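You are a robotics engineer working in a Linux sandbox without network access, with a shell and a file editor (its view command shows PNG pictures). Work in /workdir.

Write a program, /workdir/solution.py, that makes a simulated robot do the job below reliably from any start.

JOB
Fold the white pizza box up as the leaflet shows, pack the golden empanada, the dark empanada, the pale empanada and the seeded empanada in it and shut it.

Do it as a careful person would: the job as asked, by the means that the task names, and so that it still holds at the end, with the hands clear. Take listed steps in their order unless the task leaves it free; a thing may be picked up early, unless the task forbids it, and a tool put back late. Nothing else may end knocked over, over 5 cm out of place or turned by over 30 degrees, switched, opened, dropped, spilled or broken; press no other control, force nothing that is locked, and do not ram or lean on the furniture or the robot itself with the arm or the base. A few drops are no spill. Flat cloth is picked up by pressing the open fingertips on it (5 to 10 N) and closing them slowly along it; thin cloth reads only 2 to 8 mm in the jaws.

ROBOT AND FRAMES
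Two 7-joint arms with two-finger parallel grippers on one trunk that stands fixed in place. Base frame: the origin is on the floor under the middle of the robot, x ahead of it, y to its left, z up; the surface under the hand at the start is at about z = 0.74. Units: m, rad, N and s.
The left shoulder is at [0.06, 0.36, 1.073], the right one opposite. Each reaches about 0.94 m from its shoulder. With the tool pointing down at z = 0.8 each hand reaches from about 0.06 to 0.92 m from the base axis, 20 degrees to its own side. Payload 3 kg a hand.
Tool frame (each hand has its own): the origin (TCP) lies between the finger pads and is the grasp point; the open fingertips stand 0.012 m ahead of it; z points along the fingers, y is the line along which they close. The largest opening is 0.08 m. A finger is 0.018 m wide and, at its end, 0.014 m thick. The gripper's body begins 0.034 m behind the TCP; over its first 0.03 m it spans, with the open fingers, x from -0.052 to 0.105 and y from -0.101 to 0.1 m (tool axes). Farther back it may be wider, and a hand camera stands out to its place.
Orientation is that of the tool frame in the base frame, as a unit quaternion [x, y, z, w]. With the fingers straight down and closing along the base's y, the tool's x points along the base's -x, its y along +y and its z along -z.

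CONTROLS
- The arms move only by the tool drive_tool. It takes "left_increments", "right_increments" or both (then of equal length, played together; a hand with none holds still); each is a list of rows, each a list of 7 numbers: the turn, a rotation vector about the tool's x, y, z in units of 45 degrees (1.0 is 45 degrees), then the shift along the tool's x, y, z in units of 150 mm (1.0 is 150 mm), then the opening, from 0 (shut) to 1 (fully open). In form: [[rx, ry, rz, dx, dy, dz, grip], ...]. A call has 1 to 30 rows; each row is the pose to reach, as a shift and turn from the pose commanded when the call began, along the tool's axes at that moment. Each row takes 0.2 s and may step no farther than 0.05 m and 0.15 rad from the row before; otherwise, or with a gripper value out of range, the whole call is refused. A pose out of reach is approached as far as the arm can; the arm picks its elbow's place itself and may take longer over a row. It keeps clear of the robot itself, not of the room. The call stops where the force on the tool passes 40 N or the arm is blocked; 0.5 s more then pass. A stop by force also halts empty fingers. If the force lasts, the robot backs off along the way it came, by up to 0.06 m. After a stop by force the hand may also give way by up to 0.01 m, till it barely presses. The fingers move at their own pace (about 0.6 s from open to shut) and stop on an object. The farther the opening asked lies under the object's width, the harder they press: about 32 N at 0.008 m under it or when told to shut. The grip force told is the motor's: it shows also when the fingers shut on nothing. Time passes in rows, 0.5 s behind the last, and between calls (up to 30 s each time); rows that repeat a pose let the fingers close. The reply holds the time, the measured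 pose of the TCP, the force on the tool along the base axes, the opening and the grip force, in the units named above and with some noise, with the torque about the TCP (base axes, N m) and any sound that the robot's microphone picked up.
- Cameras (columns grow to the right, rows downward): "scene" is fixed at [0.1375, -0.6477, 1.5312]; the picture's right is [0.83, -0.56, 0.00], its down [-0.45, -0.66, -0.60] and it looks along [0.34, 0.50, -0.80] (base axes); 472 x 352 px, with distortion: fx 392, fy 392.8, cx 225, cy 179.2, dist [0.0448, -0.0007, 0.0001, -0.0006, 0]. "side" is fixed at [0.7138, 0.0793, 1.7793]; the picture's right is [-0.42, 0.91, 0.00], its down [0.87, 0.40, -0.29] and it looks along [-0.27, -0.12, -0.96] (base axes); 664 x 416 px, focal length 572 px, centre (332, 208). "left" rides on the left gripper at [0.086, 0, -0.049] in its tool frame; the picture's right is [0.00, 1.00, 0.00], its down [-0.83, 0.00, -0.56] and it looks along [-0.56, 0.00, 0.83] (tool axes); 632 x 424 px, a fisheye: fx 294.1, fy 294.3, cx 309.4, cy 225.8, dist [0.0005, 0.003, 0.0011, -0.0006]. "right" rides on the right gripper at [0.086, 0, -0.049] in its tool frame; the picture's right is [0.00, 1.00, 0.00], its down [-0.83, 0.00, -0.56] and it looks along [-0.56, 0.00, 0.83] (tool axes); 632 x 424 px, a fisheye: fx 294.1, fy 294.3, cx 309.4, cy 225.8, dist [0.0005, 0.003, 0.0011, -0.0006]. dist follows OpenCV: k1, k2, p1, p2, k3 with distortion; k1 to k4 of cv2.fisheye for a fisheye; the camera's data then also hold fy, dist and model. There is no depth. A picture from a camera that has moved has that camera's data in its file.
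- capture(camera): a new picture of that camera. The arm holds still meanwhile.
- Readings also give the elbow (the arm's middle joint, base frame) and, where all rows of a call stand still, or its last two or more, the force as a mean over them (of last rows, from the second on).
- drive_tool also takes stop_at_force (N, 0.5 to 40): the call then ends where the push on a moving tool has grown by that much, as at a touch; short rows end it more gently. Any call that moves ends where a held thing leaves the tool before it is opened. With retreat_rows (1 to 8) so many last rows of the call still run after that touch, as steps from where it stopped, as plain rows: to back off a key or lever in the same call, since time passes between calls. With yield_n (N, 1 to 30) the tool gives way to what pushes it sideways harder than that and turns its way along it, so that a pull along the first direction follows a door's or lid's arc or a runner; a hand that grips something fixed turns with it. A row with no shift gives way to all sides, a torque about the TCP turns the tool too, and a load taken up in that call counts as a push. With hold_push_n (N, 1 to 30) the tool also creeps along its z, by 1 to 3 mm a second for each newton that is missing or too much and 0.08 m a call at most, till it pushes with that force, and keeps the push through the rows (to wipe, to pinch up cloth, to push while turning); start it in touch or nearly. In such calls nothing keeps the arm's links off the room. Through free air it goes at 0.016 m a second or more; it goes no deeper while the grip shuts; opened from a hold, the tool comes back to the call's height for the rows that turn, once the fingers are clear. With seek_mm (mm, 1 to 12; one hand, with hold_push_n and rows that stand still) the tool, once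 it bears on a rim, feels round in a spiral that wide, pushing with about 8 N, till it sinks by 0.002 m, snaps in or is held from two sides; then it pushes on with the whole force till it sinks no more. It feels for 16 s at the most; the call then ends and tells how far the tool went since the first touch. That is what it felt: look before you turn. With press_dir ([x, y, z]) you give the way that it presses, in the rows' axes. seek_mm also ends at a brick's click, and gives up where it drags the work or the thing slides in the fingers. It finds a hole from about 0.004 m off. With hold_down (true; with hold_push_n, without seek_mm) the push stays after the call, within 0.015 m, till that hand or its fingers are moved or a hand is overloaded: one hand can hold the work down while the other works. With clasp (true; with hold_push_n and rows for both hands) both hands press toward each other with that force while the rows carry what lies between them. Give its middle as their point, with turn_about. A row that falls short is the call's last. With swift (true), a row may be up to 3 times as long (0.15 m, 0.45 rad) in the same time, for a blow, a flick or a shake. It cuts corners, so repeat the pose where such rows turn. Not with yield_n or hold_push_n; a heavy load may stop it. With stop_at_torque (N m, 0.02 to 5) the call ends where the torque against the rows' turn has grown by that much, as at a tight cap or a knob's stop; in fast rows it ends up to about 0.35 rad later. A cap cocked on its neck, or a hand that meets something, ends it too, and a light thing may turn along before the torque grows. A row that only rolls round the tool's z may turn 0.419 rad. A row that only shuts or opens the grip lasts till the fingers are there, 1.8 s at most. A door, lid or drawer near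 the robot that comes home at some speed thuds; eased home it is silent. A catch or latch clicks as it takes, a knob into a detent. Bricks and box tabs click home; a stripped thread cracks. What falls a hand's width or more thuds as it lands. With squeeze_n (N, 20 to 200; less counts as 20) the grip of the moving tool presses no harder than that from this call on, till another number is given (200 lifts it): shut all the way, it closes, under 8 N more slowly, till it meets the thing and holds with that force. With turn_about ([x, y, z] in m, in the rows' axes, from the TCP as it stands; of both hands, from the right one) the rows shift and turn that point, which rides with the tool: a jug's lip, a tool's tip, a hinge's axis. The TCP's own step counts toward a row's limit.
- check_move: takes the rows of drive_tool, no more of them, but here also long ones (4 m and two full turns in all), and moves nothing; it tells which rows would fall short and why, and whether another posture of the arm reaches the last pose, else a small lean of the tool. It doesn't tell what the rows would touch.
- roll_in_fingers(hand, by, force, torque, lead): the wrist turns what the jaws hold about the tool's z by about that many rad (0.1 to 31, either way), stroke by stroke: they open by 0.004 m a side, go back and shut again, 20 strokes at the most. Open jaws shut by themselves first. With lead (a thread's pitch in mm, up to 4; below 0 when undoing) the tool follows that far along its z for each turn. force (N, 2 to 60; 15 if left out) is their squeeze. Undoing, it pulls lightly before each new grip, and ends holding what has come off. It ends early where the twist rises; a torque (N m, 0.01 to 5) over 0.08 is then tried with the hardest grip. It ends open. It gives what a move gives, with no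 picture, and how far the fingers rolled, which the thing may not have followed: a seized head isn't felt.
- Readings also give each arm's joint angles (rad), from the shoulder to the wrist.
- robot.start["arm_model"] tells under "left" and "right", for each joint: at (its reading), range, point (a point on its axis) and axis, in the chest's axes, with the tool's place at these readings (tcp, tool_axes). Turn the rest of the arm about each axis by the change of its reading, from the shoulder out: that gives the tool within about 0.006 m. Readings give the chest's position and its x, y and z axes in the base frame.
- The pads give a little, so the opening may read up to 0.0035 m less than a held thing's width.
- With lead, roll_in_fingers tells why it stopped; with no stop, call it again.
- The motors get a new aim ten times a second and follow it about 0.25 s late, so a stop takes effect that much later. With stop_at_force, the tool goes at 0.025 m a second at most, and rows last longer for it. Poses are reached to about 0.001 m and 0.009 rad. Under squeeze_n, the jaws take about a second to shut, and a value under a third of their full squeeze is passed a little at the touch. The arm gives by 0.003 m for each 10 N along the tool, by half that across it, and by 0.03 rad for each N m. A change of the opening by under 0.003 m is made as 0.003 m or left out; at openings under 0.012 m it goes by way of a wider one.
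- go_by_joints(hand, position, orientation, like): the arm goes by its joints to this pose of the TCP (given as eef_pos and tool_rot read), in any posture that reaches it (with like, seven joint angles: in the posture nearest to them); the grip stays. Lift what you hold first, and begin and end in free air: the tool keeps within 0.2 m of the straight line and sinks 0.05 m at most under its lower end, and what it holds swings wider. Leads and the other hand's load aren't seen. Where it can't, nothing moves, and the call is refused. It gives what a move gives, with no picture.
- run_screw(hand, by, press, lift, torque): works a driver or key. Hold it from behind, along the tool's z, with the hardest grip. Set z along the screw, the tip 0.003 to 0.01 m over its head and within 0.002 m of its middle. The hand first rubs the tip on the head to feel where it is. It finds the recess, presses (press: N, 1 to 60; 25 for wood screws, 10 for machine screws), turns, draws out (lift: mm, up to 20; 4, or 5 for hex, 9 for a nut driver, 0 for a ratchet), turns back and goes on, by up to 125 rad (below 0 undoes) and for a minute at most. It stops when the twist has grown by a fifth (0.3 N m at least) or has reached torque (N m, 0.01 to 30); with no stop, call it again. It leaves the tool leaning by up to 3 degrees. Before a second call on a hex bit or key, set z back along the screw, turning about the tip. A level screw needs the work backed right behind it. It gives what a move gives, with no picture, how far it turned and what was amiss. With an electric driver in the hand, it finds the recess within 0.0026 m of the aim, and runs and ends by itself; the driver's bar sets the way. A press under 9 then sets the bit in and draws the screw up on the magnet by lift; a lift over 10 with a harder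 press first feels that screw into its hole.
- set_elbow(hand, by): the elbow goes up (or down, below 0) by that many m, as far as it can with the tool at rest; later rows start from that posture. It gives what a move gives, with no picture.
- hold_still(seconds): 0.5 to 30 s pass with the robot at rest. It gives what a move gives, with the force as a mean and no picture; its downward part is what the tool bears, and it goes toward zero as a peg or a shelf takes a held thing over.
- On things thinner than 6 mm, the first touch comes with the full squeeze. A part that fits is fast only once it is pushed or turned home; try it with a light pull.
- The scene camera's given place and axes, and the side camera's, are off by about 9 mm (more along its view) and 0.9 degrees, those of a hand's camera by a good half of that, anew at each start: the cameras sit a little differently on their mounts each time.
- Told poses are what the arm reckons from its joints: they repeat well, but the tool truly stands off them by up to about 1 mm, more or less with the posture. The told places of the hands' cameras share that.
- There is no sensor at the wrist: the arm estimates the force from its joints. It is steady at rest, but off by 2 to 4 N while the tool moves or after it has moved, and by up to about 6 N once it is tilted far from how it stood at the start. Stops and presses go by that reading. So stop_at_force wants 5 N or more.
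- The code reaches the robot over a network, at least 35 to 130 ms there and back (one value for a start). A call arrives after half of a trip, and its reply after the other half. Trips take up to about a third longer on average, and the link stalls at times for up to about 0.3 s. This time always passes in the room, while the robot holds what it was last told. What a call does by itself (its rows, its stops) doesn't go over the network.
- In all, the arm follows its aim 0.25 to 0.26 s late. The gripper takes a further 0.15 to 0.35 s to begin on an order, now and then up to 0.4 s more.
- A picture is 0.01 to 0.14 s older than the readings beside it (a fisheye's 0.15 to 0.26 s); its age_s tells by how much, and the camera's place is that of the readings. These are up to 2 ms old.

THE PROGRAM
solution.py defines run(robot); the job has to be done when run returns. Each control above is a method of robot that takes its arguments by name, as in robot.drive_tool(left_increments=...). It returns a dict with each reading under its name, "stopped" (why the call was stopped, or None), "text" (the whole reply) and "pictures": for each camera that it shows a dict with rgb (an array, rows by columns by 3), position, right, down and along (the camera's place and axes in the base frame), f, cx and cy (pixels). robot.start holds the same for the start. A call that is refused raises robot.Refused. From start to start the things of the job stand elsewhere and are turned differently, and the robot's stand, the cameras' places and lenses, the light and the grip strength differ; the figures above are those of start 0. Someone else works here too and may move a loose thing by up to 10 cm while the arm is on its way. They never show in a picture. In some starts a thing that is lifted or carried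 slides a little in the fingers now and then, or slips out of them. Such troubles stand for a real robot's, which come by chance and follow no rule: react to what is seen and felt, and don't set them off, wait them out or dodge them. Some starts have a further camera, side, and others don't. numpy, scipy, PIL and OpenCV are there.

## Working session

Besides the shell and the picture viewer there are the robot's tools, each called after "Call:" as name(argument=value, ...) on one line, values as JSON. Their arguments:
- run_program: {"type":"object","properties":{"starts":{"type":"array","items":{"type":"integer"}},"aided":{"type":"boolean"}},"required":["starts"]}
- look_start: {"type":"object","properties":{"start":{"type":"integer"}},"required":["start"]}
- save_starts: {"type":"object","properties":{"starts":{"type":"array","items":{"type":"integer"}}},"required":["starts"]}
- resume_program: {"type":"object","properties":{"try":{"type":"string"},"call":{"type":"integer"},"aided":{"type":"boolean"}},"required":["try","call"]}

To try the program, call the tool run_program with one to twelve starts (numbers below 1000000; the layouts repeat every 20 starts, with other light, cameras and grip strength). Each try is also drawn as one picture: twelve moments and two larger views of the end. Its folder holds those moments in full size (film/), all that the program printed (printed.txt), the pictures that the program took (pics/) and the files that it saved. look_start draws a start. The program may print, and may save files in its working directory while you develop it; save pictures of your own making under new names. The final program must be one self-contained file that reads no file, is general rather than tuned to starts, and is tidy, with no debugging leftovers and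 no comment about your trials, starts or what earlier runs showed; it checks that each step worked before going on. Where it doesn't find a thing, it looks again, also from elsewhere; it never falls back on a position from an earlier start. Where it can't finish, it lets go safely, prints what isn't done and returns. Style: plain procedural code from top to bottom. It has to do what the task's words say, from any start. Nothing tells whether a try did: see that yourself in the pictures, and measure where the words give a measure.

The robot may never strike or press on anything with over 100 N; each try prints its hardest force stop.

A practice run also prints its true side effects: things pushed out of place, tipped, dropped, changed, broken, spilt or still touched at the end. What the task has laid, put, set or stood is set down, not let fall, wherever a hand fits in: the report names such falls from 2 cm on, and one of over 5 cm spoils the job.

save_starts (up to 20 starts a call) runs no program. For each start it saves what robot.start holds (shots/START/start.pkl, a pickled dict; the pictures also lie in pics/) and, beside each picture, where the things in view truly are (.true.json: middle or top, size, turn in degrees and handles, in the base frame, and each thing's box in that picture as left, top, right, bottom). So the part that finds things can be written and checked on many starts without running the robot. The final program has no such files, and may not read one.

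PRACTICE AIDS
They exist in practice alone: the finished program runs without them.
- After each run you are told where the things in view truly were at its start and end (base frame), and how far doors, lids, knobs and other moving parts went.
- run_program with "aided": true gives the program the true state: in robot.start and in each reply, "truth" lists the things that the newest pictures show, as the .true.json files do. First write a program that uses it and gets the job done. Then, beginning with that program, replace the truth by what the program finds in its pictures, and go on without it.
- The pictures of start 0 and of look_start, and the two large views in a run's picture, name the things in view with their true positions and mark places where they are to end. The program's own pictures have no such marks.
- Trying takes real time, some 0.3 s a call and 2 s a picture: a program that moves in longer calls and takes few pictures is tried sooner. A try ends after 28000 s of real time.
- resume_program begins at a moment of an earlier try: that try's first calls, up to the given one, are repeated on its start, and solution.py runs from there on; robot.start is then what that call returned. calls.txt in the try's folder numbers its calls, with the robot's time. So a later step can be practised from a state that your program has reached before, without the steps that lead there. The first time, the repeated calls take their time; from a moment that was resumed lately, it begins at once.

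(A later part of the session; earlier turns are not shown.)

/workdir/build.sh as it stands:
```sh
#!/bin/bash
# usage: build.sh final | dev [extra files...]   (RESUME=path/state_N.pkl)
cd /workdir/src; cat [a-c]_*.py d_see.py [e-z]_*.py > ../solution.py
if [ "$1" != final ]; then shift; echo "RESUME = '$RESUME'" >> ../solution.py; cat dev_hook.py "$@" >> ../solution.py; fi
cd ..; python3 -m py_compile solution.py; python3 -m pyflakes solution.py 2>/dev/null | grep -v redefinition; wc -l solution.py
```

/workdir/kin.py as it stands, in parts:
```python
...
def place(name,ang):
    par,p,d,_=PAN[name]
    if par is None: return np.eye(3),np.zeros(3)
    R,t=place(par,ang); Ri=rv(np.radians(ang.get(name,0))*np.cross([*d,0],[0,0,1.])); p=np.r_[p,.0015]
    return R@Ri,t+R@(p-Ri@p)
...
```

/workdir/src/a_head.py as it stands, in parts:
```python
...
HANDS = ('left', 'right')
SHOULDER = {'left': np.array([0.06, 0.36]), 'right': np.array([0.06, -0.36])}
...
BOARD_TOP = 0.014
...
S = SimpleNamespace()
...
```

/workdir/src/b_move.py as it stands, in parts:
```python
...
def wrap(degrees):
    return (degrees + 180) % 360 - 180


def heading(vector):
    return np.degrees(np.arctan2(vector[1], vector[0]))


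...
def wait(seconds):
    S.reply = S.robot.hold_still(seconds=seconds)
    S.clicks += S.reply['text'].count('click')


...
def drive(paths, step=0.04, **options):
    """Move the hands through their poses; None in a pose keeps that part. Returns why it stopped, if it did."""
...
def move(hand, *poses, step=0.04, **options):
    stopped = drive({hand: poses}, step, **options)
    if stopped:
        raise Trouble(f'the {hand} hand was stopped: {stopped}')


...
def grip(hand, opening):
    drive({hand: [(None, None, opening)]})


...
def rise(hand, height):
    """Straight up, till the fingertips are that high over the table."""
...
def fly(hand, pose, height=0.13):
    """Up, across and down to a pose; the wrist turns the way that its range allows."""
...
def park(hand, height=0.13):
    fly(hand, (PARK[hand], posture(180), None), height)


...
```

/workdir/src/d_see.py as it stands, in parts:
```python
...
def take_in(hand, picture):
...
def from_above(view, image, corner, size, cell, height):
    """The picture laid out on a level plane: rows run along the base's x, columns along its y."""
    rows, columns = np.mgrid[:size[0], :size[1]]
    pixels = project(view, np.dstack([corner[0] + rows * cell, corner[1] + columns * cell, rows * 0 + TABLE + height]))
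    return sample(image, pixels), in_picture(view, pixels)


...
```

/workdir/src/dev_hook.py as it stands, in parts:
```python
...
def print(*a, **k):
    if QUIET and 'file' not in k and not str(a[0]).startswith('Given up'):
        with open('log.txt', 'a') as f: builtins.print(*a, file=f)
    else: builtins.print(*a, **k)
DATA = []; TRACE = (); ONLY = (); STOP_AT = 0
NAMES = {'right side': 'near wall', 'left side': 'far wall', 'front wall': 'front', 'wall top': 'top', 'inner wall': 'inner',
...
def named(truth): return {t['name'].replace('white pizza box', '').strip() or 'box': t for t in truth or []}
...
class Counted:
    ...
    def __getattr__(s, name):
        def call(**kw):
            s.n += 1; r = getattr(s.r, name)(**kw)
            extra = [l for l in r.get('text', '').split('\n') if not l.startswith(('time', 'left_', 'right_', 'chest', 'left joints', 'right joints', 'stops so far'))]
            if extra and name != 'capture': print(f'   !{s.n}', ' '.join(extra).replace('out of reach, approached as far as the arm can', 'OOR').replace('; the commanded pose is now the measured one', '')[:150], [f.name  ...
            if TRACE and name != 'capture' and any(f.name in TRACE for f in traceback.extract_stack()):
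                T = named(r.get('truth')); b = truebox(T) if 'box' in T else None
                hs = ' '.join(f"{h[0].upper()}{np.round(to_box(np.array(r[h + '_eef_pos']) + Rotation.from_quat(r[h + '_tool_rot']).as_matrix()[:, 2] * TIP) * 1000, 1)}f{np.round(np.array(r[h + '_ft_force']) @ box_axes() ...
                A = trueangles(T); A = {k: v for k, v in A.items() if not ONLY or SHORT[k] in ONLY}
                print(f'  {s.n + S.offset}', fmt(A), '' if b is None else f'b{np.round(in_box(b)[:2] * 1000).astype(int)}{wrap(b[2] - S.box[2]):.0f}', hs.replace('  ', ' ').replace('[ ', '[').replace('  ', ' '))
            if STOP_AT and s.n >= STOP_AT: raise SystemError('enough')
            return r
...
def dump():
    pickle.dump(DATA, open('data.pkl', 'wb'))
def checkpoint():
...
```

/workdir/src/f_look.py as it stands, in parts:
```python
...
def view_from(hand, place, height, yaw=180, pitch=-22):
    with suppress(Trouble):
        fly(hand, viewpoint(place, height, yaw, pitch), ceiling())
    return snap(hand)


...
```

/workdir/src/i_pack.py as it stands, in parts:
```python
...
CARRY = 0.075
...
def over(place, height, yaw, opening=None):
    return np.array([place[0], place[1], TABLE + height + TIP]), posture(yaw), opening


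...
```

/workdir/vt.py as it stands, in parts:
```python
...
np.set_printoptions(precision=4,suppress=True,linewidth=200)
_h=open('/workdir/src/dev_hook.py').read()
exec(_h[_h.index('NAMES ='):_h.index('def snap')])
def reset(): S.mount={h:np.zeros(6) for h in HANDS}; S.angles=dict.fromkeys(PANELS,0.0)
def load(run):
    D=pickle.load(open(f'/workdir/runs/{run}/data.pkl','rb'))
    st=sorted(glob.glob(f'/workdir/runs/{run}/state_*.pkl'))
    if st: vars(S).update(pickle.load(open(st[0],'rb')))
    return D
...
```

View /workdir/v/s.png

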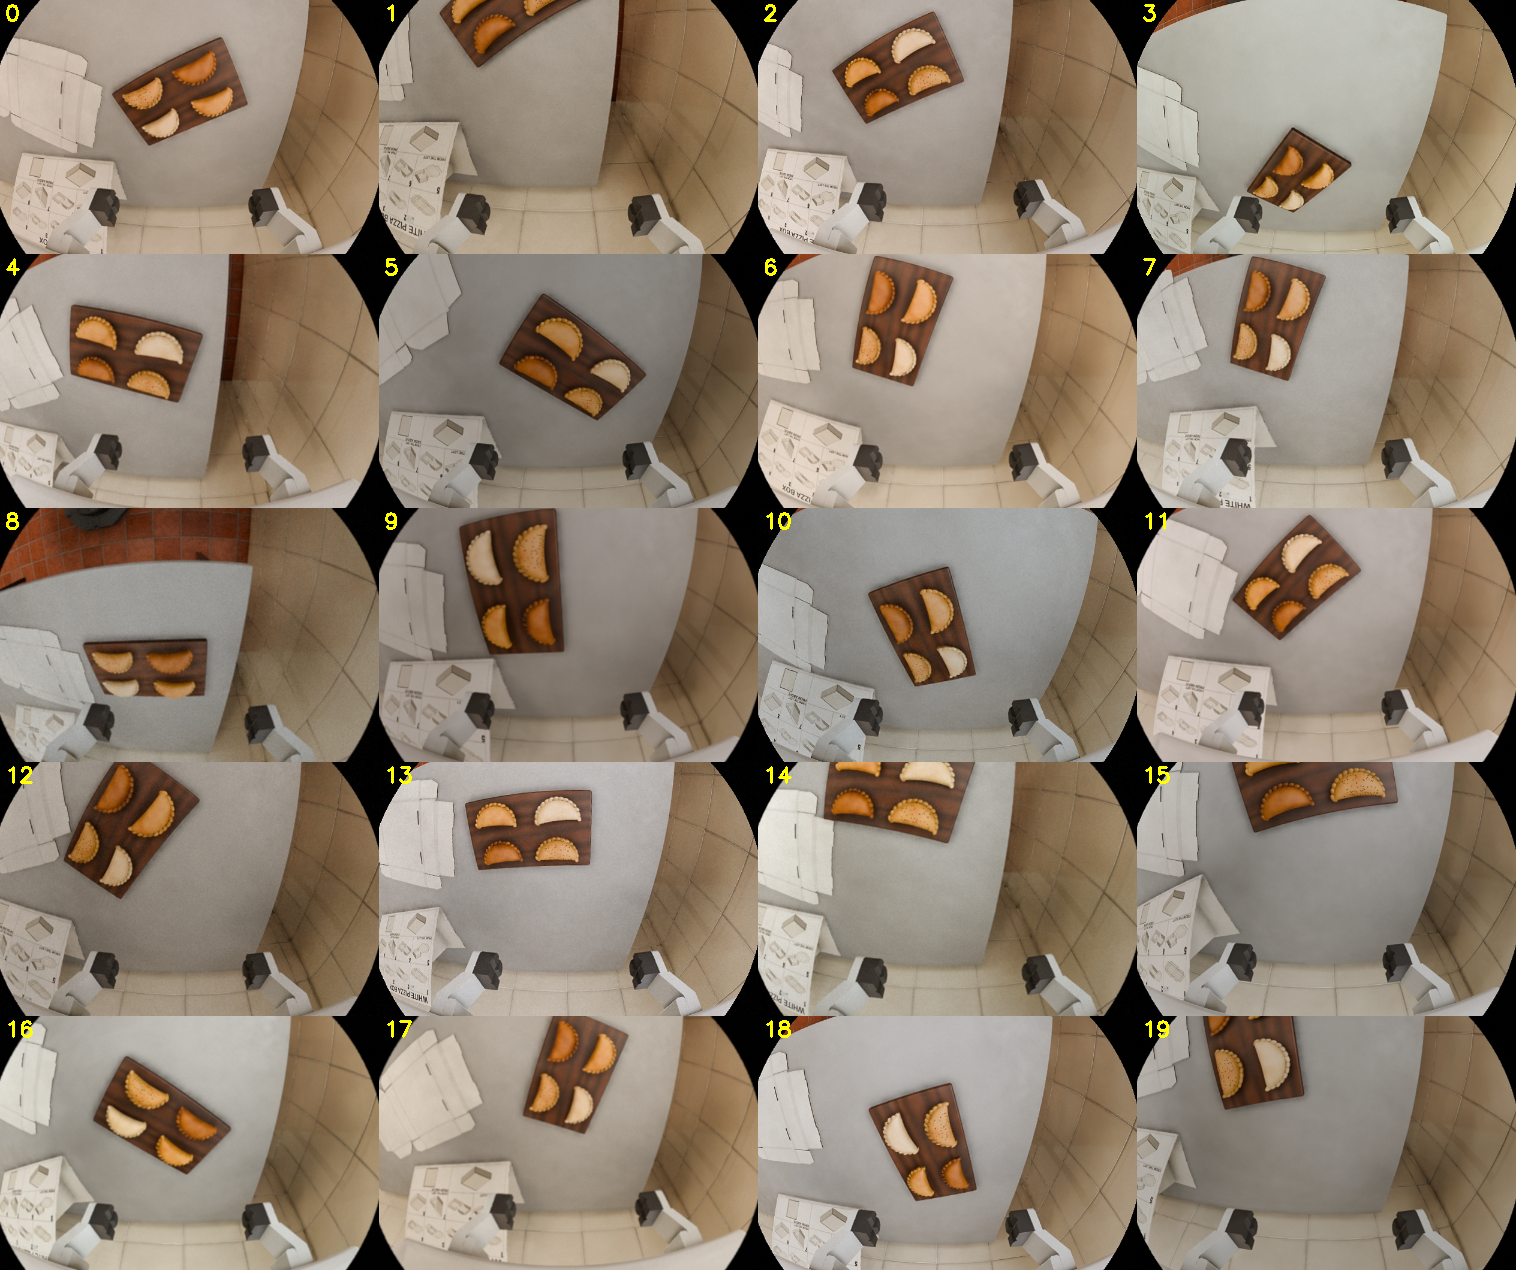

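```bash
cd /workdir; cat > t7.py <<'E'
exec(open('vt.py').read()); reset()
for s in range(20):
    st=pickle.load(open(f'shots/{s}/start.pkl','rb')); v=take_in('left',st['pictures']['left'])
    col,seen=from_above(v,v.rgb.astype(np.float32),(0.55,0.3),(100,300),0.002,0)
    r=(col[...,0]-col[...,2])/col.mean(2); prof=np.median(r,axis=0); d=np.diff(cv2.GaussianBlur(prof[None],(0,0),1.5)[0]); d[:80]=0
    msg=''
    if s in (1,4,8):
        col,seen=from_above(v,v.rgb.astype(np.float32),(0.1,0.5),(100,300),0.002,-0.74)
        red=np.median((col[...,0]-col[...,1])/col.mean(2),axis=0); k=np.nonzero(red>.5)[0]; msg=f'floor red from {0.5+.002*k[0]:.3f} to {0.5+.002*k[-1]:.3f}' if len(k) else ''
    print(s,'table end y %.3f'%(0.3+0.002*d.argmax()),np.round(st['left_elbow'],2),np.round(st['left_joint angles'],2),msg)
E
python3 t7.py
```

```text
0 table end y 0.548 [0.   0.36 1.4 ] [ 0.09 -0.43  0.11  2.56  0.05  1.    0.16] 
1 table end y 0.746 [0.14 0.35 1.39] [ 0.08 -0.01  0.04  2.14  0.    1.    0.12] floor red from 0.612 to 0.660
2 table end y 0.496 [0.04 0.36 1.4 ] [ 0.02 -0.32 -0.01  2.45 -0.    1.02  0.01] 
3 table end y 0.600 [0.05 0.36 1.4 ] [-0.06 -0.28  0.04  2.59  0.01  0.83 -0.04] 
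4 table end y 0.598 [0.02 0.34 1.4 ] [-0.46 -0.4   0.01  2.7   0.    0.85 -0.46] floor red from 0.774 to 0.860
5 table end y 0.494 [0.12 0.34 1.39] [ 0.2  -0.07  0.09  2.35  0.01  0.87  0.28] 
6 table end y 0.552 [0.01 0.36 1.4 ] [ 0.04 -0.4   0.02  2.54  0.01  1.    0.05] 
7 table end y 0.548 [-0.03  0.36  1.39] [ 0.02 -0.52 -0.02  2.59 -0.01  1.08  0.  ] 
8 table end y 0.596 [0.02 0.34 1.4 ] [-0.35 -0.38  0.01  2.73  0.    0.79 -0.34] floor red from 0.500 to 0.852
9 table end y 0.664 [0.22 0.32 1.36] [ 0.18  0.28  0.09  1.95 -0.03  0.92  0.29] 
10 table end y 0.502 [0.11 0.34 1.39] [ 0.27 -0.08  0.11  2.34  0.01  0.88  0.37] 
11 table end y 0.798 [0.11 0.34 1.39] [ 0.22 -0.1   0.09  2.2   0.01  1.03  0.31] 
12 table end y 0.830 [0.09 0.35 1.4 ] [ 0.2  -0.15  0.08  2.43  0.02  0.87  0.27] 
13 table end y 0.546 [0.02 0.36 1.4 ] [ 0.05 -0.37  0.05  2.51  0.02  1.01  0.09] 
14 table end y 0.774 [0.13 0.35 1.39] [ 0.12 -0.03  0.04  2.24  0.    0.94  0.16] 
15 table end y 0.544 [0.18 0.33 1.37] [ 0.2   0.14  0.1   2.08 -0.02  0.92  0.31] 
16 table end y 0.810 [0.15 0.34 1.39] [ 0.14  0.04  0.09  2.14 -0.    0.96  0.23] 
17 table end y 0.498 [0.08 0.35 1.4 ] [ 0.17 -0.2   0.11  2.28  0.02  1.06  0.26] 
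18 table end y 0.596 [0.11 0.37 1.4 ] [-0.08 -0.09 -0.    2.38 -0.    0.85 -0.09] 
19 table end y 0.706 [0.21 0.33 1.36] [ 0.15  0.23  0.08  1.96 -0.03  0.96  0.24] /workdir/t7.py:5: RuntimeWarning: invalid value encountered in divide
  r=(col[...,0]-col[...,2])/col.mean(2); prof=np.median(r,axis=0); d=np.diff(cv2.GaussianBlur(prof[None],(0,0),1.5)[0]); d[:80]=0
```

```bash
cd /workdir; python3 - <<'E'
import json,glob,numpy as np
for s in range(20):
    T={}
    for f in glob.glob(f'shots/{s}/pics/*.true.json'):
        J=json.load(open(f)); J=J if isinstance(J,list) else J.get('things',J)
        for t in J:
            if 'empanada' in t['name']: T[t['name'][:4]]=t['size']
    print(s,T)
E
grep -n "pick\b\|grip'\]\|put'\]" runs/066_start*/log.txt | grep -v start13 | grep -B1 '!' | cut -c1-200
```

```text
0 {'gold': [0.088, 0.05, 0.026], 'dark': [0.088, 0.05, 0.026], 'pale': [0.088, 0.05, 0.026], 'seed': [0.088, 0.05, 0.026]}
1 {'gold': [0.088, 0.05, 0.026], 'dark': [0.088, 0.05, 0.026], 'pale': [0.088, 0.05, 0.026], 'seed': [0.088, 0.05, 0.026]}
2 {'gold': [0.088, 0.05, 0.026], 'dark': [0.088, 0.05, 0.026], 'pale': [0.088, 0.05, 0.026], 'seed': [0.088, 0.05, 0.026]}
3 {'gold': [0.088, 0.05, 0.026], 'dark': [0.088, 0.05, 0.026], 'pale': [0.088, 0.05, 0.026], 'seed': [0.088, 0.05, 0.026]}
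4 {'gold': [0.088, 0.05, 0.026], 'dark': [0.088, 0.05, 0.026], 'pale': [0.088, 0.05, 0.026], 'seed': [0.088, 0.05, 0.026]}
5 {'gold': [0.088, 0.05, 0.026], 'dark': [0.088, 0.05, 0.026], 'pale': [0.088, 0.05, 0.026], 'seed': [0.088, 0.05, 0.026]}
6 {'gold': [0.088, 0.05, 0.026], 'dark': [0.088, 0.05, 0.026], 'pale': [0.088, 0.05, 0.026], 'seed': [0.088, 0.05, 0.026]}
7 {'gold': [0.088, 0.05, 0.026], 'dark': [0.088, 0.05, 0.026], 'pale': [0.088, 0.05, 0.026], 'seed': [0.088, 0.05, 0.026]}
8 {'gold': [0.088, 0.05, 0.026], 'dark': [0.088, 0.05, 0.026], 'pale': [0.088, 0.05, 0.026], 'seed': [0.088, 0.05, 0.026]}
9 {'gold': [0.088, 0.05, 0.026], 'dark': [0.088, 0.05, 0.026], 'pale': [0.088, 0.05, 0.026], 'seed': [0.088, 0.05, 0.026]}
10 {'gold': [0.088, 0.05, 0.026], 'dark': [0.088, 0.05, 0.026], 'pale': [0.088, 0.05, 0.026], 'seed': [0.088, 0.05, 0.026]}
11 {'gold': [0.088, 0.05, 0.026], 'dark': [0.088, 0.05, 0.026], 'pale': [0.088, 0.05, 0.026], 'seed': [0.088, 0.05, 0.026]}
12 {'gold': [0.088, 0.05, 0.026], 'dark': [0.088, 0.05, 0.026], 'pale': [0.088, 0.05, 0.026], 'seed': [0.088, 0.05, 0.026]}
13 {'gold': [0.088, 0.05, 0.026], 'dark': [0.088, 0.05, 0.026], 'pale': [0.088, 0.05, 0.026], 'seed': [0.088, 0.05, 0.026]}
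14 {'gold': [0.088, 0.05, 0.026], 'dark': [0.088, 0.05, 0.026], 'pale': [0.088, 0.05, 0.026], 'seed': [0.088, 0.05, 0.026]}
15 {'gold': [0.088, 0.05, 0.026], 'dark': [0.088, 0.05, 0.026], 'pale': [0.088, 0.05, 0.026], 'seed': [0.088, 0.05, 0.026]}
16 {'gold': [0.088, 0.05, 0.026], 'dark': [0.088, 0.05, 0.026], 'pale': [0.088, 0.05, 0.026], 'seed': [0.088, 0.05, 0.026]}
17 {'gold': [0.088, 0.05, 0.026], 'dark': [0.088, 0.05, 0.026], 'pale': [0.088, 0.05, 0.026], 'seed': [0.088, 0.05, 0.026]}
18 {'gold': [0.088, 0.05, 0.026], 'dark': [0.088, 0.05, 0.026], 'pale': [0.088, 0.05, 0.026], 'seed': [0.088, 0.05, 0.026]}
19 {'gold': [0.088, 0.05, 0.026], 'dark': [0.088, 0.05, 0.026], 'pale': [0.088, 0.05, 0.026], 'seed': [0.088, 0.05, 0.026]}
runs/066_start19/log.txt:61:[554] pick [0.585 0.146 4.   ]
runs/066_start19/log.txt:63:   !571 stopped in row 2 (left hand): the force on the tool changed by as much as was asked; the commanded pose now lies on the row's line, as far along as th ['do_job', 'p
runs/066_start19/log.txt:67:[580] pick [ 0.588  0.067 12.   ]
runs/066_start19/log.txt:69:   !597 stopped in row 2 (left hand): the force on the tool changed by as much as was asked; the commanded pose now lies on the row's line, as far along as th ['do_job', 'p
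--
runs/066_start5/log.txt:60:[559] pick [ 0.598  0.18  56.   ]
runs/066_start5/log.txt:61:   !571 stopped in row 1 (left hand): the held thing left the tool ['pack', 'g', 'pick', 'grip']
--
runs/066_start5/log.txt:71:[611] pick [ 0.666  0.273 60.   ]
runs/066_start5/log.txt:72:   !623 stopped in row 1 (left hand): the held thing left the tool ['pack', 'g', 'pick', 'grip']
--
runs/066_start6/log.txt:66:[553] pick [  0.421   0.263 352.   ]
runs/066_start6/log.txt:67:   !565 stopped in row 1 (left hand): the held thing left the tool ['pack', 'g', 'pick', 'grip']
--
runs/066_start6/log.txt:77:[605] pick [  0.502   0.18  344.   ]
runs/066_start6/log.txt:78:   !617 stopped in row 1 (left hand): the held thing left the tool ['pack', 'g', 'pick', 'grip']
```

```bash
cd /workdir; python3 - <<'E'
p='/workdir/src/dev_hook.py'; s=open(p).read()
s=s.replace("            if STOP_AT and","""            if name != 'capture':
                T = named(r.get('truth'))
                CALLS.append(dict(n=s.n + S.offset, name=name, r={k: v for k, v in r.items() if k not in ('pictures', 'truth', 'text')}, extra=extra, box=S.box.copy(), aim=dict(S.aim),
                                  stack=[f.name for f in traceback.extract_stack()[-9:-1]], T=T, kw=kw))
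            if STOP_AT and""")
s=s.replace("DATA = []; TRACE","CALLS = []; DATA = []; TRACE")
s=s.replace("    pickle.dump(DATA, open('data.pkl', 'wb'))","    pickle.dump(DATA, open('data.pkl', 'wb')); pickle.dump(CALLS, open('calls.pkl', 'wb'))")
open(p,'w').write(s)
E
cat > src/dev_x.py <<'E'
QUIET = True
def do_job(to_do):
    S.mount = {h: np.zeros(6) for h in HANDS}; S.table_edge = 0.2
    park('right', 0.26)
    T = view_from('left', (0.5, 0.22), 0.42).T
    b = T['serving board']; S.board = np.array([*b['centre'][:2], b['yaw'] + 90]); S.box = np.array([5., 5, 180])
    for k, name in enumerate(('golden empanada', 'seeded empanada')):
        e = T[name]; place = np.array([*e['centre'][:2], e['yaw']])
        flip = min((0, 180), key=lambda flip: abs(wrap(place[2] + flip - heading(place[:2] - SHOULDER['left']) - 138)))
        yaw = place[2] + flip
        fly('left', over(place, CARRY, yaw, 0.066), CARRY)
        move('left', over(place, BOARD_TOP + 0.035, yaw))
        move('left', over(place, BOARD_TOP + 0.005, yaw), stop_at_force=6)
        def g(o):
            grip('left', o); a = S.reply['left_width'], S.reply['left_grasp_force']; wait(0.6)
            print(f"{o*1000:.1f}: {a[0]*1000:.1f} {a[1]:.1f} -> {S.reply['left_width']*1000:.1f} {S.reply['left_grasp_force']:.1f}")
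        g(0.06); g(0.0555)
        for opening in (np.arange(0.0473, 0.042, -0.0008) if k == 0 else (0.0473, 0.0458, 0.0443)):
            g(opening + 0.004); g(opening)
            if S.reply['left_grasp_force'] > 2.3: break
        rise('left', CARRY); wait(1)
        print('lifted', S.reply['left_width'], S.reply['left_grasp_force'], named(S.reply.get('truth')).get(name, {}).get('centre'))
        drive({'left': [over(place, BOARD_TOP + 0.0065, yaw)]}, stop_at_force=7)
        g(0.056); rise('left', CARRY)
E
./build.sh dev dev_x.py; python3 -c "
import pickle
D=pickle.load(open('runs/066_start13/data.pkl','rb')); print([d['T'].get('serving board') for d in D if 'serving board' in d['T']][0])"; grep survey runs/066_start13/log.txt
```

```text
1422 solution.py
{'name': 'serving board', 'centre': [0.47, 0.24, 0.747], 'size': [0.16, 0.26, 0.014], 'yaw': 2.0, 'tilt': 0, 'foot_top_z': [0.74, 0.754]}
survey [  0.435  -0.141 166.826] leaflet [ 0.704 -0.274  8.   ] board [0.47 0.24 3.  ] edge 0.272
```

```bash
cd /workdir; sed -i "s/b\['yaw'\] + 90/b['yaw']/" src/dev_x.py; ./build.sh dev dev_x.py
```

```text
1422 solution.py
```

Call:
run_program(starts=[13,5,7,11,14,15], aided=true)

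```text
start 13: the program ran to its end; ended at 58 s after 42 calls; force stops 0; side effects: none; picture: runs/067_start13/film.png
truly, at the start (base frame, m): white pizza box middle [0.435, -0.142, 0.741], turned 167.0 degrees; golden empanada middle [0.428, 0.179, 0.767], turned 88.0 degrees; white pizza box inside top [0.434, -0.144, 0.743], turned 167.0 degrees; dark empanada middle [0.508, 0.183, 0.767], turned 95.0 degrees; pale empanada middle [0.425, 0.3, 0.767], turned 97.0 degrees; seeded empanada middle [0.505, 0.301, 0.767], turned 90.0 degrees; white pizza box left side middle [0.559, -0.171, 0.741], turned to 0.0 degrees (shut 90.0, open 0.0); serving board middle [0.47, 0.24, 0.747], turned 2.0 degrees; white pizza box left front ear middle [0.585, -0.057, 0.741], turned to -0.0 degrees (shut 90.0, open 0.0); white pizza box front wall middle [0.462, -0.028, 0.741], turned to -0.0 degrees (shut 90.0, open 0.0); white pizza box wall top middle [0.468, 0.0, 0.741], turned to -0.0 degrees (shut 90.0, open 0.0); white pizza box inner wall middle [0.475, 0.027, 0.741], turned to -0.0 degrees (shut 90.0, open 0.0); white pizza box left back ear middle [0.532, -0.285, 0.741], turned to 0.0 degrees (shut 90.0, open 0.0); white pizza box back wall middle [0.408, -0.257, 0.741], turned to -0.0 degrees (shut 90.0, open 0.0); white pizza box right side middle [0.311, -0.113, 0.741], turned to 0.0 degrees (shut 90.0, open 0.0); white pizza box right front ear middle [0.338, 0.001, 0.741], turned to -0.0 degrees (shut 90.0, open 0.0)
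truly, at the end (base frame, m): white pizza box middle [0.435, -0.142, 0.741], turned 167.0 degrees; golden empanada middle [0.429, 0.179, 0.767], turned 88.0 degrees; white pizza box inside top [0.434, -0.144, 0.743], turned 167.0 degrees; dark empanada middle [0.508, 0.183, 0.767], turned 95.0 degrees; pale empanada middle [0.425, 0.3, 0.767], turned 97.0 degrees; seeded empanada middle [0.506, 0.301, 0.767], turned 90.0 degrees; serving board middle [0.47, 0.24, 0.747], turned 2.0 degrees; white pizza box inner wall middle [0.475, 0.027, 0.741], turned to -0.0 degrees (shut 90.0, open 0.0); white pizza box wall top middle [0.468, 0.0, 0.741], turned to -0.0 degrees (shut 90.0, open 0.0); white pizza box lid flap middle [0.358, -0.47, 0.741], turned to 0.0 degrees (shut 90.0, open 0.0); white pizza box left lid wing middle [0.496, -0.396, 0.741], turned to 0.0 degrees (shut 90.0, open 0.0); white pizza box front wall middle [0.462, -0.028, 0.741], turned to -0.0 degrees (shut 90.0, open 0.0); white pizza box right front ear middle [0.338, 0.001, 0.741], turned to -0.0 degrees (shut 90.0, open 0.0); white pizza box lid middle [0.382, -0.366, 0.741], turned to 0.0 degrees (shut 90.0, open 0.0); white pizza box left front ear middle [0.585, -0.057, 0.741], turned to -0.0 degrees (shut 90.0, open 0.0); white pizza box right lid wing middle [0.268, -0.342, 0.741], turned to 0.0 degrees (shut 90.0, open 0.0)
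truly, parts that move: white pizza box left side turns from 90 (shut) to 0 (open) degrees: 0 at the start, 0 to 0 on the way, 0 at the end; white pizza box left front ear turns from 90 (shut) to 0 (open) degrees: -0 at the start, -0 to -0 on the way, -0 at the end; white pizza box front wall turns from 90 (shut) to 0 (open) degrees: -0 at the start, -0 to -0 on the way, -0 at the end; white pizza box wall top turns from 90 (shut) to 0 (open) degrees: -0 at the start, -0 to -0 on the way, -0 at the end; white pizza box inner wall turns from 90 (shut) to 0 (open) degrees: -0 at the start, -0 to -0 on the way, -0 at the end; white pizza box left back ear turns from 90 (shut) to 0 (open) degrees: 0 at the start, 0 to 0 on the way, 0 at the end; white pizza box back wall turns from 90 (shut) to 0 (open) degrees: -0 at the start, -0 to -0 on the way, -0 at the end; white pizza box right side turns from 90 (shut) to 0 (open) degrees: 0 at the start, 0 to 0 on the way, 0 at the end

start 5: the program ran to its end; ended at 81 s after 62 calls; force stops 0; side effects: baked empanada broken; picture: runs/067_start5/film.png
truly, at the start (base frame, m): white pizza box middle [0.459, -0.329, 0.741], turned 15.0 degrees; golden empanada middle [0.533, 0.225, 0.767], turned 49.0 degrees; white pizza box inside top [0.458, -0.327, 0.743], turned 15.0 degrees; dark empanada middle [0.598, 0.178, 0.767], turned 56.0 degrees; pale empanada middle [0.607, 0.322, 0.767], turned 58.0 degrees; seeded empanada middle [0.67, 0.272, 0.767], turned 51.0 degrees; serving board middle [0.604, 0.247, 0.747], turned -37.0 degrees; white pizza box right back ear middle [0.55, -0.183, 0.741], turned to 0.0 degrees (shut 90.0, open 0.0); white pizza box back wall middle [0.428, -0.216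, 0.741], turned to -0.0 degrees (shut 90.0, open 0.0); white pizza box right lid wing middle [0.51, -0.074, 0.741], turned to 0.0 degrees (shut 90.0, open 0.0); white pizza box right side middle [0.581, -0.296, 0.741], turned to 0.0 degrees (shut 90.0, open 0.0); white pizza box lid middle [0.398, -0.108, 0.741], turned to 0.0 degrees (shut 90.0, open 0.0); white pizza box lid flap middle [0.37, -0.004, 0.741], turned to 0.0 degrees (shut 90.0, open 0.0); white pizza box left back ear middle [0.305, -0.25, 0.741], turned to 0.0 degrees (shut 90.0, open 0.0); white pizza box left lid wing middle [0.285, -0.135, 0.741], turned to 0.0 degrees (shut 90.0, open 0.0); leaflet middle [0.838, -0.196, 0.873], turned -89.0 degrees
truly, at the end (base frame, m): white pizza box middle [0.459, -0.329, 0.741], turned 15.0 degrees; golden empanada middle [0.533, 0.225, 0.767], turned 49.0 degrees; white pizza box inside top [0.458, -0.327, 0.743], turned 15.0 degrees; dark empanada middle [0.598, 0.178, 0.767], turned 56.0 degrees; pale empanada middle [0.607, 0.322, 0.767], turned 58.0 degrees; seeded empanada middle [0.67, 0.272, 0.767], turned 51.0 degrees; serving board middle [0.604, 0.247, 0.747], turned -37.0 degrees; white pizza box inner wall middle [0.505, -0.497, 0.741], turned to -0.0 degrees (shut 90.0, open 0.0); white pizza box wall top middle [0.497, -0.47, 0.741], turned to -0.0 degrees (shut 90.0, open 0.0); white pizza box left front ear middle [0.367, -0.476, 0.741], turned to -0.0 degrees (shut 90.0, open 0.0); white pizza box front wall middle [0.49, -0.442, 0.741], turned to -0.0 degrees (shut 90.0, open 0.0); white pizza box left side middle [0.336, -0.363, 0.741], turned to 0.0 degrees (shut 90.0, open 0.0); white pizza box right front ear middle [0.612,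 -0.409, 0.741], turned to -0.0 degrees (shut 90.0, open 0.0); white pizza box right lid wing middle [0.51, -0.074, 0.741], turned to 0.0 degrees (shut 90.0, open 0.0); white pizza box lid flap middle [0.37, -0.004, 0.741], turned to 0.0 degrees (shut 90.0, open 0.0); white pizza box right side middle [0.581, -0.296, 0.741], turned to 0.0 degrees (shut 90.0, open 0.0)
truly, parts that move: white pizza box right back ear turns from 90 (shut) to 0 (open) degrees: 0 at the start, 0 to 0 on the way, 0 at the end; white pizza box back wall turns from 90 (shut) to 0 (open) degrees: -0 at the start, -0 to -0 on the way, -0 at the end; white pizza box right lid wing turns from 90 (shut) to 0 (open) degrees: 0 at the start, 0 to 0 on the way, 0 at the end; white pizza box right side turns from 90 (shut) to 0 (open) degrees: 0 at the start, 0 to 0 on the way, 0 at the end; white pizza box lid turns from 90 (shut) to 0 (open) degrees: 0 at the start, 0 to 0 on the way, 0 at the end; white pizza box lid flap turns from 90 (shut) to 0 (open) degrees: 0 at the start, 0 to 0 on the way, 0 at the end; white pizza box left back ear turns from 90 (shut) to 0 (open) degrees: 0 at the start, 0 to 0 on the way, 0 at the end; white pizza box left lid wing turns from 90 (shut) to 0 (open) degrees: 0 at the start, 0 to 0 on the way, 0 at the end

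start 7: the program ran to its end; ended at 61 s after 42 calls; force stops 0; side effects: none; picture: runs/067_start7/film.png
truly, at the start (base frame, m): white pizza box middle [0.409, -0.141, 0.741], turned -172.0 degrees; golden empanada middle [0.391, 0.314, 0.767], turned -25.0 degrees; white pizza box inside top [0.409, -0.142, 0.743], turned -172.0 degrees; dark empanada middle [0.364, 0.239, 0.767], turned -18.0 degrees; pale empanada middle [0.504, 0.27, 0.767], turned -16.0 degrees; seeded empanada middle [0.474, 0.196, 0.767], turned -23.0 degrees; white pizza box left front ear middle [0.518, -0.006, 0.741], turned to -0.0 degrees (shut 90.0, open 0.0); white pizza box left side middle [0.534, -0.123, 0.741], turned to 0.0 degrees (shut 90.0, open 0.0); white pizza box front wall middle [0.392, -0.025, 0.741], turned to -0.0 degrees (shut 90.0, open 0.0); white pizza box wall top middle [0.388, 0.004, 0.741], turned to -0.0 degrees (shut 90.0, open 0.0); white pizza box inner wall middle [0.384, 0.032, 0.741], turned to 0.0 degrees (shut 90.0, open 0.0); serving board middle [0.431, 0.252, 0.747], turned -111.0 degrees; white pizza box left back ear middle [0.551, -0.238, 0.741], turned to 0.0 degrees (shut 90.0, open 0.0); white pizza box back wall middle [0.425, -0.257, 0.741], turned to -0.0 degrees (shut 90.0, open 0.0); white pizza box right front ear middle [0.266, -0.042, 0.741], turned to -0.0 degrees (shut 90.0, open 0.0); white pizza box right side middle [0.283, -0.159, 0.741], turned to 0.0 degrees (shut 90.0, open 0.0)
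truly, at the end (base frame, m): white pizza box middle [0.409, -0.141, 0.741], turned -172.0 degrees; golden empanada middle [0.391, 0.314, 0.767], turned -25.0 degrees; white pizza box inside top [0.409, -0.142, 0.743], turned -172.0 degrees; dark empanada middle [0.364, 0.239, 0.767], turned -18.0 degrees; pale empanada middle [0.504, 0.27, 0.767], turned -16.0 degrees; seeded empanada middle [0.474, 0.196, 0.767], turned -23.0 degrees; serving board middle [0.431, 0.252, 0.747], turned -111.0 degrees; white pizza box inner wall middle [0.384, 0.032, 0.741], turned to 0.0 degrees (shut 90.0, open 0.0); white pizza box left front ear middle [0.518, -0.006, 0.741], turned to -0.0 degrees (shut 90.0, open 0.0); white pizza box wall top middle [0.388, 0.004, 0.741], turned to -0.0 degrees (shut 90.0, open 0.0); white pizza box front wall middle [0.392, -0.025, 0.741], turned to -0.0 degrees (shut 90.0, open 0.0); white pizza box lid flap middle [0.456, -0.474, 0.741], turned to 0.0 degrees (shut 90.0, open 0.0); white pizza box right front ear middle [0.266, -0.042, 0.741], turned to -0.0 degrees (shut 90.0, open 0.0); white pizza box left side middle [0.534, -0.123, 0.741], turned to 0.0 degrees (shut 90.0, open 0.0); white pizza box lid middle [0.441, -0.368, 0.741], turned to 0.0 degrees (shut 90.0, open 0.0); white pizza box right lid wing middle [0.326, -0.388, 0.741], turned to 0.0 degrees (shut 90.0, open 0.0)
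truly, parts that move: white pizza box left front ear turns from 90 (shut) to 0 (open) degrees: -0 at the start, -0 to -0 on the way, -0 at the end; white pizza box left side turns from 90 (shut) to 0 (open) degrees: 0 at the start, 0 to 0 on the way, 0 at the end; white pizza box front wall turns from 90 (shut) to 0 (open) degrees: -0 at the start, -0 to -0 on the way, -0 at the end; white pizza box wall top turns from 90 (shut) to 0 (open) degrees: -0 at the start, -0 to -0 on the way, -0 at the end; white pizza box inner wall turns from 90 (shut) to 0 (open) degrees: 0 at the start, 0 to 0 on the way, 0 at the end; white pizza box left back ear turns from 90 (shut) to 0 (open) degrees: 0 at the start, 0 to 0 on the way, 0 at the end; white pizza box back wall turns from 90 (shut) to 0 (open) degrees: -0 at the start, -0 to -0 on the way, -0 at the end; white pizza box right front ear turns from 90 (shut) to 0 (open) degrees: -0 at the start, -0 to -0 on the way, -0 at the end

start 11: the program ran to its end; ended at 54 s after 39 calls; force stops 0; side effects: none; picture: runs/067_start11/film.png
truly, at the start (base frame, m): white pizza box middle [0.493, -0.208, 0.741], turned 148.0 degrees; golden empanada middle [0.558, 0.062, 0.767], turned 128.0 degrees; white pizza box inside top [0.492, -0.209, 0.743], turned 148.0 degrees; dark empanada middle [0.616, 0.117, 0.767], turned 135.0 degrees; pale empanada middle [0.477, 0.152, 0.767], turned 137.0 degrees; seeded empanada middle [0.537, 0.205, 0.767], turned 130.0 degrees; white pizza box left side middle [0.601, -0.275, 0.741], turned to 0.0 degrees (shut 90.0, open 0.0); white pizza box left front ear middle [0.663, -0.175, 0.741], turned to -0.0 degrees (shut 90.0, open 0.0); white pizza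 box front wall middle [0.555, -0.108, 0.741], turned to -0.0 degrees (shut 90.0, open 0.0); white pizza box left back ear middle [0.539, -0.374, 0.741], turned to 0.0 degrees (shut 90.0, open 0.0); white pizza box wall top middle [0.57, -0.084, 0.741], turned to -0.0 degrees (shut 90.0, open 0.0); white pizza box back wall middle [0.431, -0.308, 0.741], turned to -0.0 degrees (shut 90.0, open 0.0); white pizza box inner wall middle [0.585, -0.06, 0.741], turned to -0.0 degrees (shut 90.0, open 0.0); serving board middle [0.55, 0.135, 0.747], turned 42.0 degrees; white pizza box right side middle [0.385, -0.141, 0.741], turned to 0.0 degrees (shut 90.0, open 0.0); leaflet middle [0.871, -0.171, 0.873], turned -95.0 degrees
truly, at the end (base frame, m): white pizza box middle [0.493, -0.208, 0.741], turned 148.0 degrees; golden empanada middle [0.558, 0.062, 0.767], turned 128.0 degrees; white pizza box inside top [0.492, -0.209, 0.743], turned 148.0 degrees; dark empanada middle [0.616, 0.117, 0.767], turned 135.0 degrees; pale empanada middle [0.477, 0.152, 0.767], turned 137.0 degrees; seeded empanada middle [0.537, 0.205, 0.767], turned 130.0 degrees; serving board middle [0.55, 0.135, 0.747], turned 42.0 degrees; white pizza box right front ear middle [0.447, -0.041, 0.741], turned to -0.0 degrees (shut 90.0, open 0.0); white pizza box inner wall middle [0.585, -0.06, 0.741], turned to -0.0 degrees (shut 90.0, open 0.0); white pizza box wall top middle [0.57, -0.084, 0.741], turned to -0.0 degrees (shut 90.0, open 0.0); white pizza box left lid wing middle [0.47, -0.467, 0.741], turned to 0.0 degrees (shut 90.0, open 0.0); white pizza box front wall middle [0.555, -0.108, 0.741], turned to -0.0 degrees (shut 90.0, open 0.0); white pizza box lid flap middle [0.315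, -0.494, 0.741], turned to 0.0 degrees (shut 90.0, open 0.0); white pizza box lid middle [0.372, -0.403, 0.741], turned to -0.0 degrees (shut 90.0, open 0.0); white pizza box left back ear middle [0.539, -0.374, 0.741], turned to 0.0 degrees (shut 90.0, open 0.0); white pizza box back wall middle [0.431, -0.308, 0.741], turned to -0.0 degrees (shut 90.0, open 0.0)
truly, parts that move: white pizza box left side turns from 90 (shut) to 0 (open) degrees: 0 at the start, 0 to 0 on the way, 0 at the end; white pizza box left front ear turns from 90 (shut) to 0 (open) degrees: -0 at the start, -0 to -0 on the way, -0 at the end; white pizza box front wall turns from 90 (shut) to 0 (open) degrees: -0 at the start, -0 to -0 on the way, -0 at the end; white pizza box left back ear turns from 90 (shut) to 0 (open) degrees: 0 at the start, 0 to 0 on the way, 0 at the end; white pizza box wall top turns from 90 (shut) to 0 (open) degrees: -0 at the start, -0 to -0 on the way, -0 at the end; white pizza box back wall turns from 90 (shut) to 0 (open) degrees: -0 at the start, -0 to -0 on the way, -0 at the end; white pizza box inner wall turns from 90 (shut) to 0 (open) degrees: -0 at the start, -0 to -0 on the way, -0 at the end; white pizza box right side turns from 90 (shut) to 0 (open) degrees: 0 at the start, 0 to 0 on the way, 0 at the end

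start 14: the program ran to its end; ended at 52 s after 38 calls; force stops 0; side effects: none; picture: runs/067_start14/film.png
truly, at the start (base frame, m): white pizza box middle [0.554, -0.168, 0.741], turned 161.0 degrees; golden empanada middle [0.417, 0.132, 0.767], turned 70.0 degrees; white pizza box inside top [0.553, -0.169, 0.743], turned 161.0 degrees; dark empanada middle [0.495, 0.112, 0.767], turned 77.0 degrees; pale empanada middle [0.451, 0.248, 0.767], turned 79.0 degrees; seeded empanada middle [0.528, 0.225, 0.767], turned 72.0 degrees; white pizza box back wall middle [0.516, -0.279, 0.741], turned to -0.0 degrees (shut 90.0, open 0.0); white pizza box left side middle [0.674, -0.208, 0.741], turned to 0.0 degrees (shut 90.0, open 0.0); white pizza box right side middle [0.433, -0.127, 0.741], turned to 0.0 degrees (shut 90.0, open 0.0); white pizza box front wall middle [0.591, -0.057, 0.741], turned to -0.0 degrees (shut 90.0, open 0.0); white pizza box left back ear middle [0.637, -0.319, 0.741], turned to 0.0 degrees (shut 90.0, open 0.0); serving board middle [0.475, 0.178, 0.747], turned -16.0 degrees; white pizza box right back ear middle [0.396, -0.238, 0.741], turned to 0.0 degrees (shut 90.0, open 0.0); white pizza box wall top middle [0.6, -0.029, 0.741], turned to -0.0 degrees (shut 90.0, open 0.0); white pizza box left front ear middle [0.711, -0.097, 0.741], turned to -0.0 degrees (shut 90.0, open 0.0); white pizza box right front ear middle [0.471, -0.016, 0.741], turned to -0.0 degrees (shut 90.0, open 0.0)
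truly, at the end (base frame, m): white pizza box middle [0.554, -0.168, 0.741], turned 161.0 degrees; golden empanada middle [0.417, 0.132, 0.767], turned 70.0 degrees; white pizza box inside top [0.553, -0.169, 0.743], turned 161.0 degrees; dark empanada middle [0.494, 0.112, 0.767], turned 77.0 degrees; pale empanada middle [0.451, 0.248, 0.767], turned 79.0 degrees; seeded empanada middle [0.529, 0.225, 0.767], turned 72.0 degrees; serving board middle [0.475, 0.178, 0.747], turned -16.0 degrees; white pizza box inner wall middle [0.609, -0.002, 0.741], turned to -0.0 degrees (shut 90.0, open 0.0); white pizza box right front ear middle [0.471, -0.016, 0.741], turned to -0.0 degrees (shut 90.0, open 0.0); white pizza box wall top middle [0.6, -0.029, 0.741], turned to -0.0 degrees (shut 90.0, open 0.0); white pizza box front wall middle [0.591, -0.057, 0.741], turned to -0.0 degrees (shut 90.0, open 0.0); white pizza box lid flap middle [0.446, -0.487, 0.741], turned to 0.0 degrees (shut 90.0, open 0.0); white pizza box lid middle [0.481, -0.385, 0.741], turned to 0.0 degrees (shut 90.0, open 0.0); white pizza box left lid wing middle [0.59, -0.426, 0.741], turned to 0.0 degrees (shut 90.0, open 0.0); white pizza box right lid wing middle [0.369, -0.351, 0.741], turned to 0.0 degrees (shut 90.0, open 0.0); white pizza box right side middle [0.433, -0.127, 0.741], turned to 0.0 degrees (shut 90.0, open 0.0)
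truly, parts that move: white pizza box back wall turns from 90 (shut) to 0 (open) degrees: -0 at the start, -0 to -0 on the way, -0 at the end; white pizza box left side turns from 90 (shut) to 0 (open) degrees: 0 at the start, 0 to 0 on the way, 0 at the end; white pizza box right side turns from 90 (shut) to 0 (open) degrees: 0 at the start, 0 to 0 on the way, 0 at the end; white pizza box front wall turns from 90 (shut) to 0 (open) degrees: -0 at the start, -0 to -0 on the way, -0 at the end; white pizza box left back ear turns from 90 (shut) to 0 (open) degrees: 0 at the start, 0 to 0 on the way, 0 at the end; white pizza box right back ear turns from 90 (shut) to 0 (open) degrees: 0 at the start, 0 to 0 on the way, 0 at the end; white pizza box wall top turns from 90 (shut) to 0 (open) degrees: -0 at the start, -0 to -0 on the way, -0 at the end; white pizza box left front ear turns from 90 (shut) to 0 (open) degrees: -0 at the start, -0 to -0 on the way, -0 at the end

start 15: the program ran to its end; ended at 81 s after 62 calls; force stops 0; side effects: baked empanada broken; picture: runs/067_start15/film.png
truly, at the start (base frame, m): white pizza box middle [0.495, -0.256, 0.741], turned 166.0 degrees; golden empanada middle [0.452, 0.111, 0.767], turned 99.0 degrees; white pizza box inside top [0.494, -0.258, 0.743], turned 166.0 degrees; dark empanada middle [0.53, 0.13, 0.767], turned 106.0 degrees; pale empanada middle [0.427, 0.23, 0.767], turned 108.0 degrees; seeded empanada middle [0.505, 0.246, 0.767], turned 101.0 degrees; serving board middle [0.481, 0.179, 0.747], turned 13.0 degrees; white pizza box front wall middle [0.523, -0.142, 0.741], turned to -0.0 degrees (shut 90.0, open 0.0); white pizza box wall top middle [0.529, -0.114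, 0.741], turned to -0.0 degrees (shut 90.0, open 0.0); white pizza box inner wall middle [0.536, -0.087, 0.741], turned to -0.0 degrees (shut 90.0, open 0.0); white pizza box right front ear middle [0.399, -0.112, 0.741], turned to -0.0 degrees (shut 90.0, open 0.0); white pizza box right side middle [0.371, -0.226, 0.741], turned to 0.0 degrees (shut 90.0, open 0.0); white pizza box left front ear middle [0.646, -0.172, 0.741], turned to -0.0 degrees (shut 90.0, open 0.0); white pizza box left side middle [0.618, -0.286, 0.741], turned to 0.0 degrees (shut 90.0, open 0.0); white pizza box back wall middle [0.467, -0.37, 0.741], turned to -0.0 degrees (shut 90.0, open 0.0); white pizza box right back ear middle [0.344, -0.339, 0.741], turned to 0.0 degrees (shut 90.0, open 0.0)
truly, at the end (base frame, m): white pizza box middle [0.495, -0.256, 0.741], turned 166.0 degrees; golden empanada middle [0.452, 0.111, 0.767], turned 99.0 degrees; white pizza box inside top [0.494, -0.258, 0.743], turned 166.0 degrees; dark empanada middle [0.53, 0.13, 0.767], turned 106.0 degrees; pale empanada middle [0.427, 0.23, 0.767], turned 108.0 degrees; seeded empanada middle [0.504, 0.245, 0.767], turned 101.0 degrees; serving board middle [0.481, 0.179, 0.747], turned 13.0 degrees; white pizza box lid flap middle [0.415, -0.583, 0.741], turned to 0.0 degrees (shut 90.0, open 0.0); white pizza box lid middle [0.44, -0.479, 0.741], turned to 0.0 degrees (shut 90.0, open 0.0); white pizza box left lid wing middle [0.553, -0.51, 0.741], turned to 0.0 degrees (shut 90.0, open 0.0); white pizza box right lid wing middle [0.326, -0.454, 0.741], turned to 0.0 degrees (shut 90.0, open 0.0); white pizza box inner wall middle [0.536, -0.087, 0.741], turned to -0.0 degrees (shut 90.0, open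 0.0); white pizza box back wall middle [0.467, -0.37, 0.741], turned to -0.0 degrees (shut 90.0, open 0.0); white pizza box left back ear middle [0.59, -0.4, 0.741], turned to 0.0 degrees (shut 90.0, open 0.0); white pizza box wall top middle [0.529, -0.114, 0.741], turned to -0.0 degrees (shut 90.0, open 0.0); white pizza box right back ear middle [0.344, -0.339, 0.741], turned to 0.0 degrees (shut 90.0, open 0.0)
truly, parts that move: white pizza box front wall turns from 90 (shut) to 0 (open) degrees: -0 at the start, -0 to -0 on the way, -0 at the end; white pizza box wall top turns from 90 (shut) to 0 (open) degrees: -0 at the start, -0 to -0 on the way, -0 at the end; white pizza box inner wall turns from 90 (shut) to 0 (open) degrees: -0 at the start, -0 to -0 on the way, -0 at the end; white pizza box right front ear turns from 90 (shut) to 0 (open) degrees: -0 at the start, -0 to -0 on the way, -0 at the end; white pizza box right side turns from 90 (shut) to 0 (open) degrees: 0 at the start, 0 to 0 on the way, 0 at the end; white pizza box left front ear turns from 90 (shut) to 0 (open) degrees: -0 at the start, -0 to -0 on the way, -0 at the end; white pizza box left side turns from 90 (shut) to 0 (open) degrees: 0 at the start, 0 to 0 on the way, 0 at the end; white pizza box back wall turns from 90 (shut) to 0 (open) degrees: -0 at the start, -0 to -0 on the way, -0 at the end
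```

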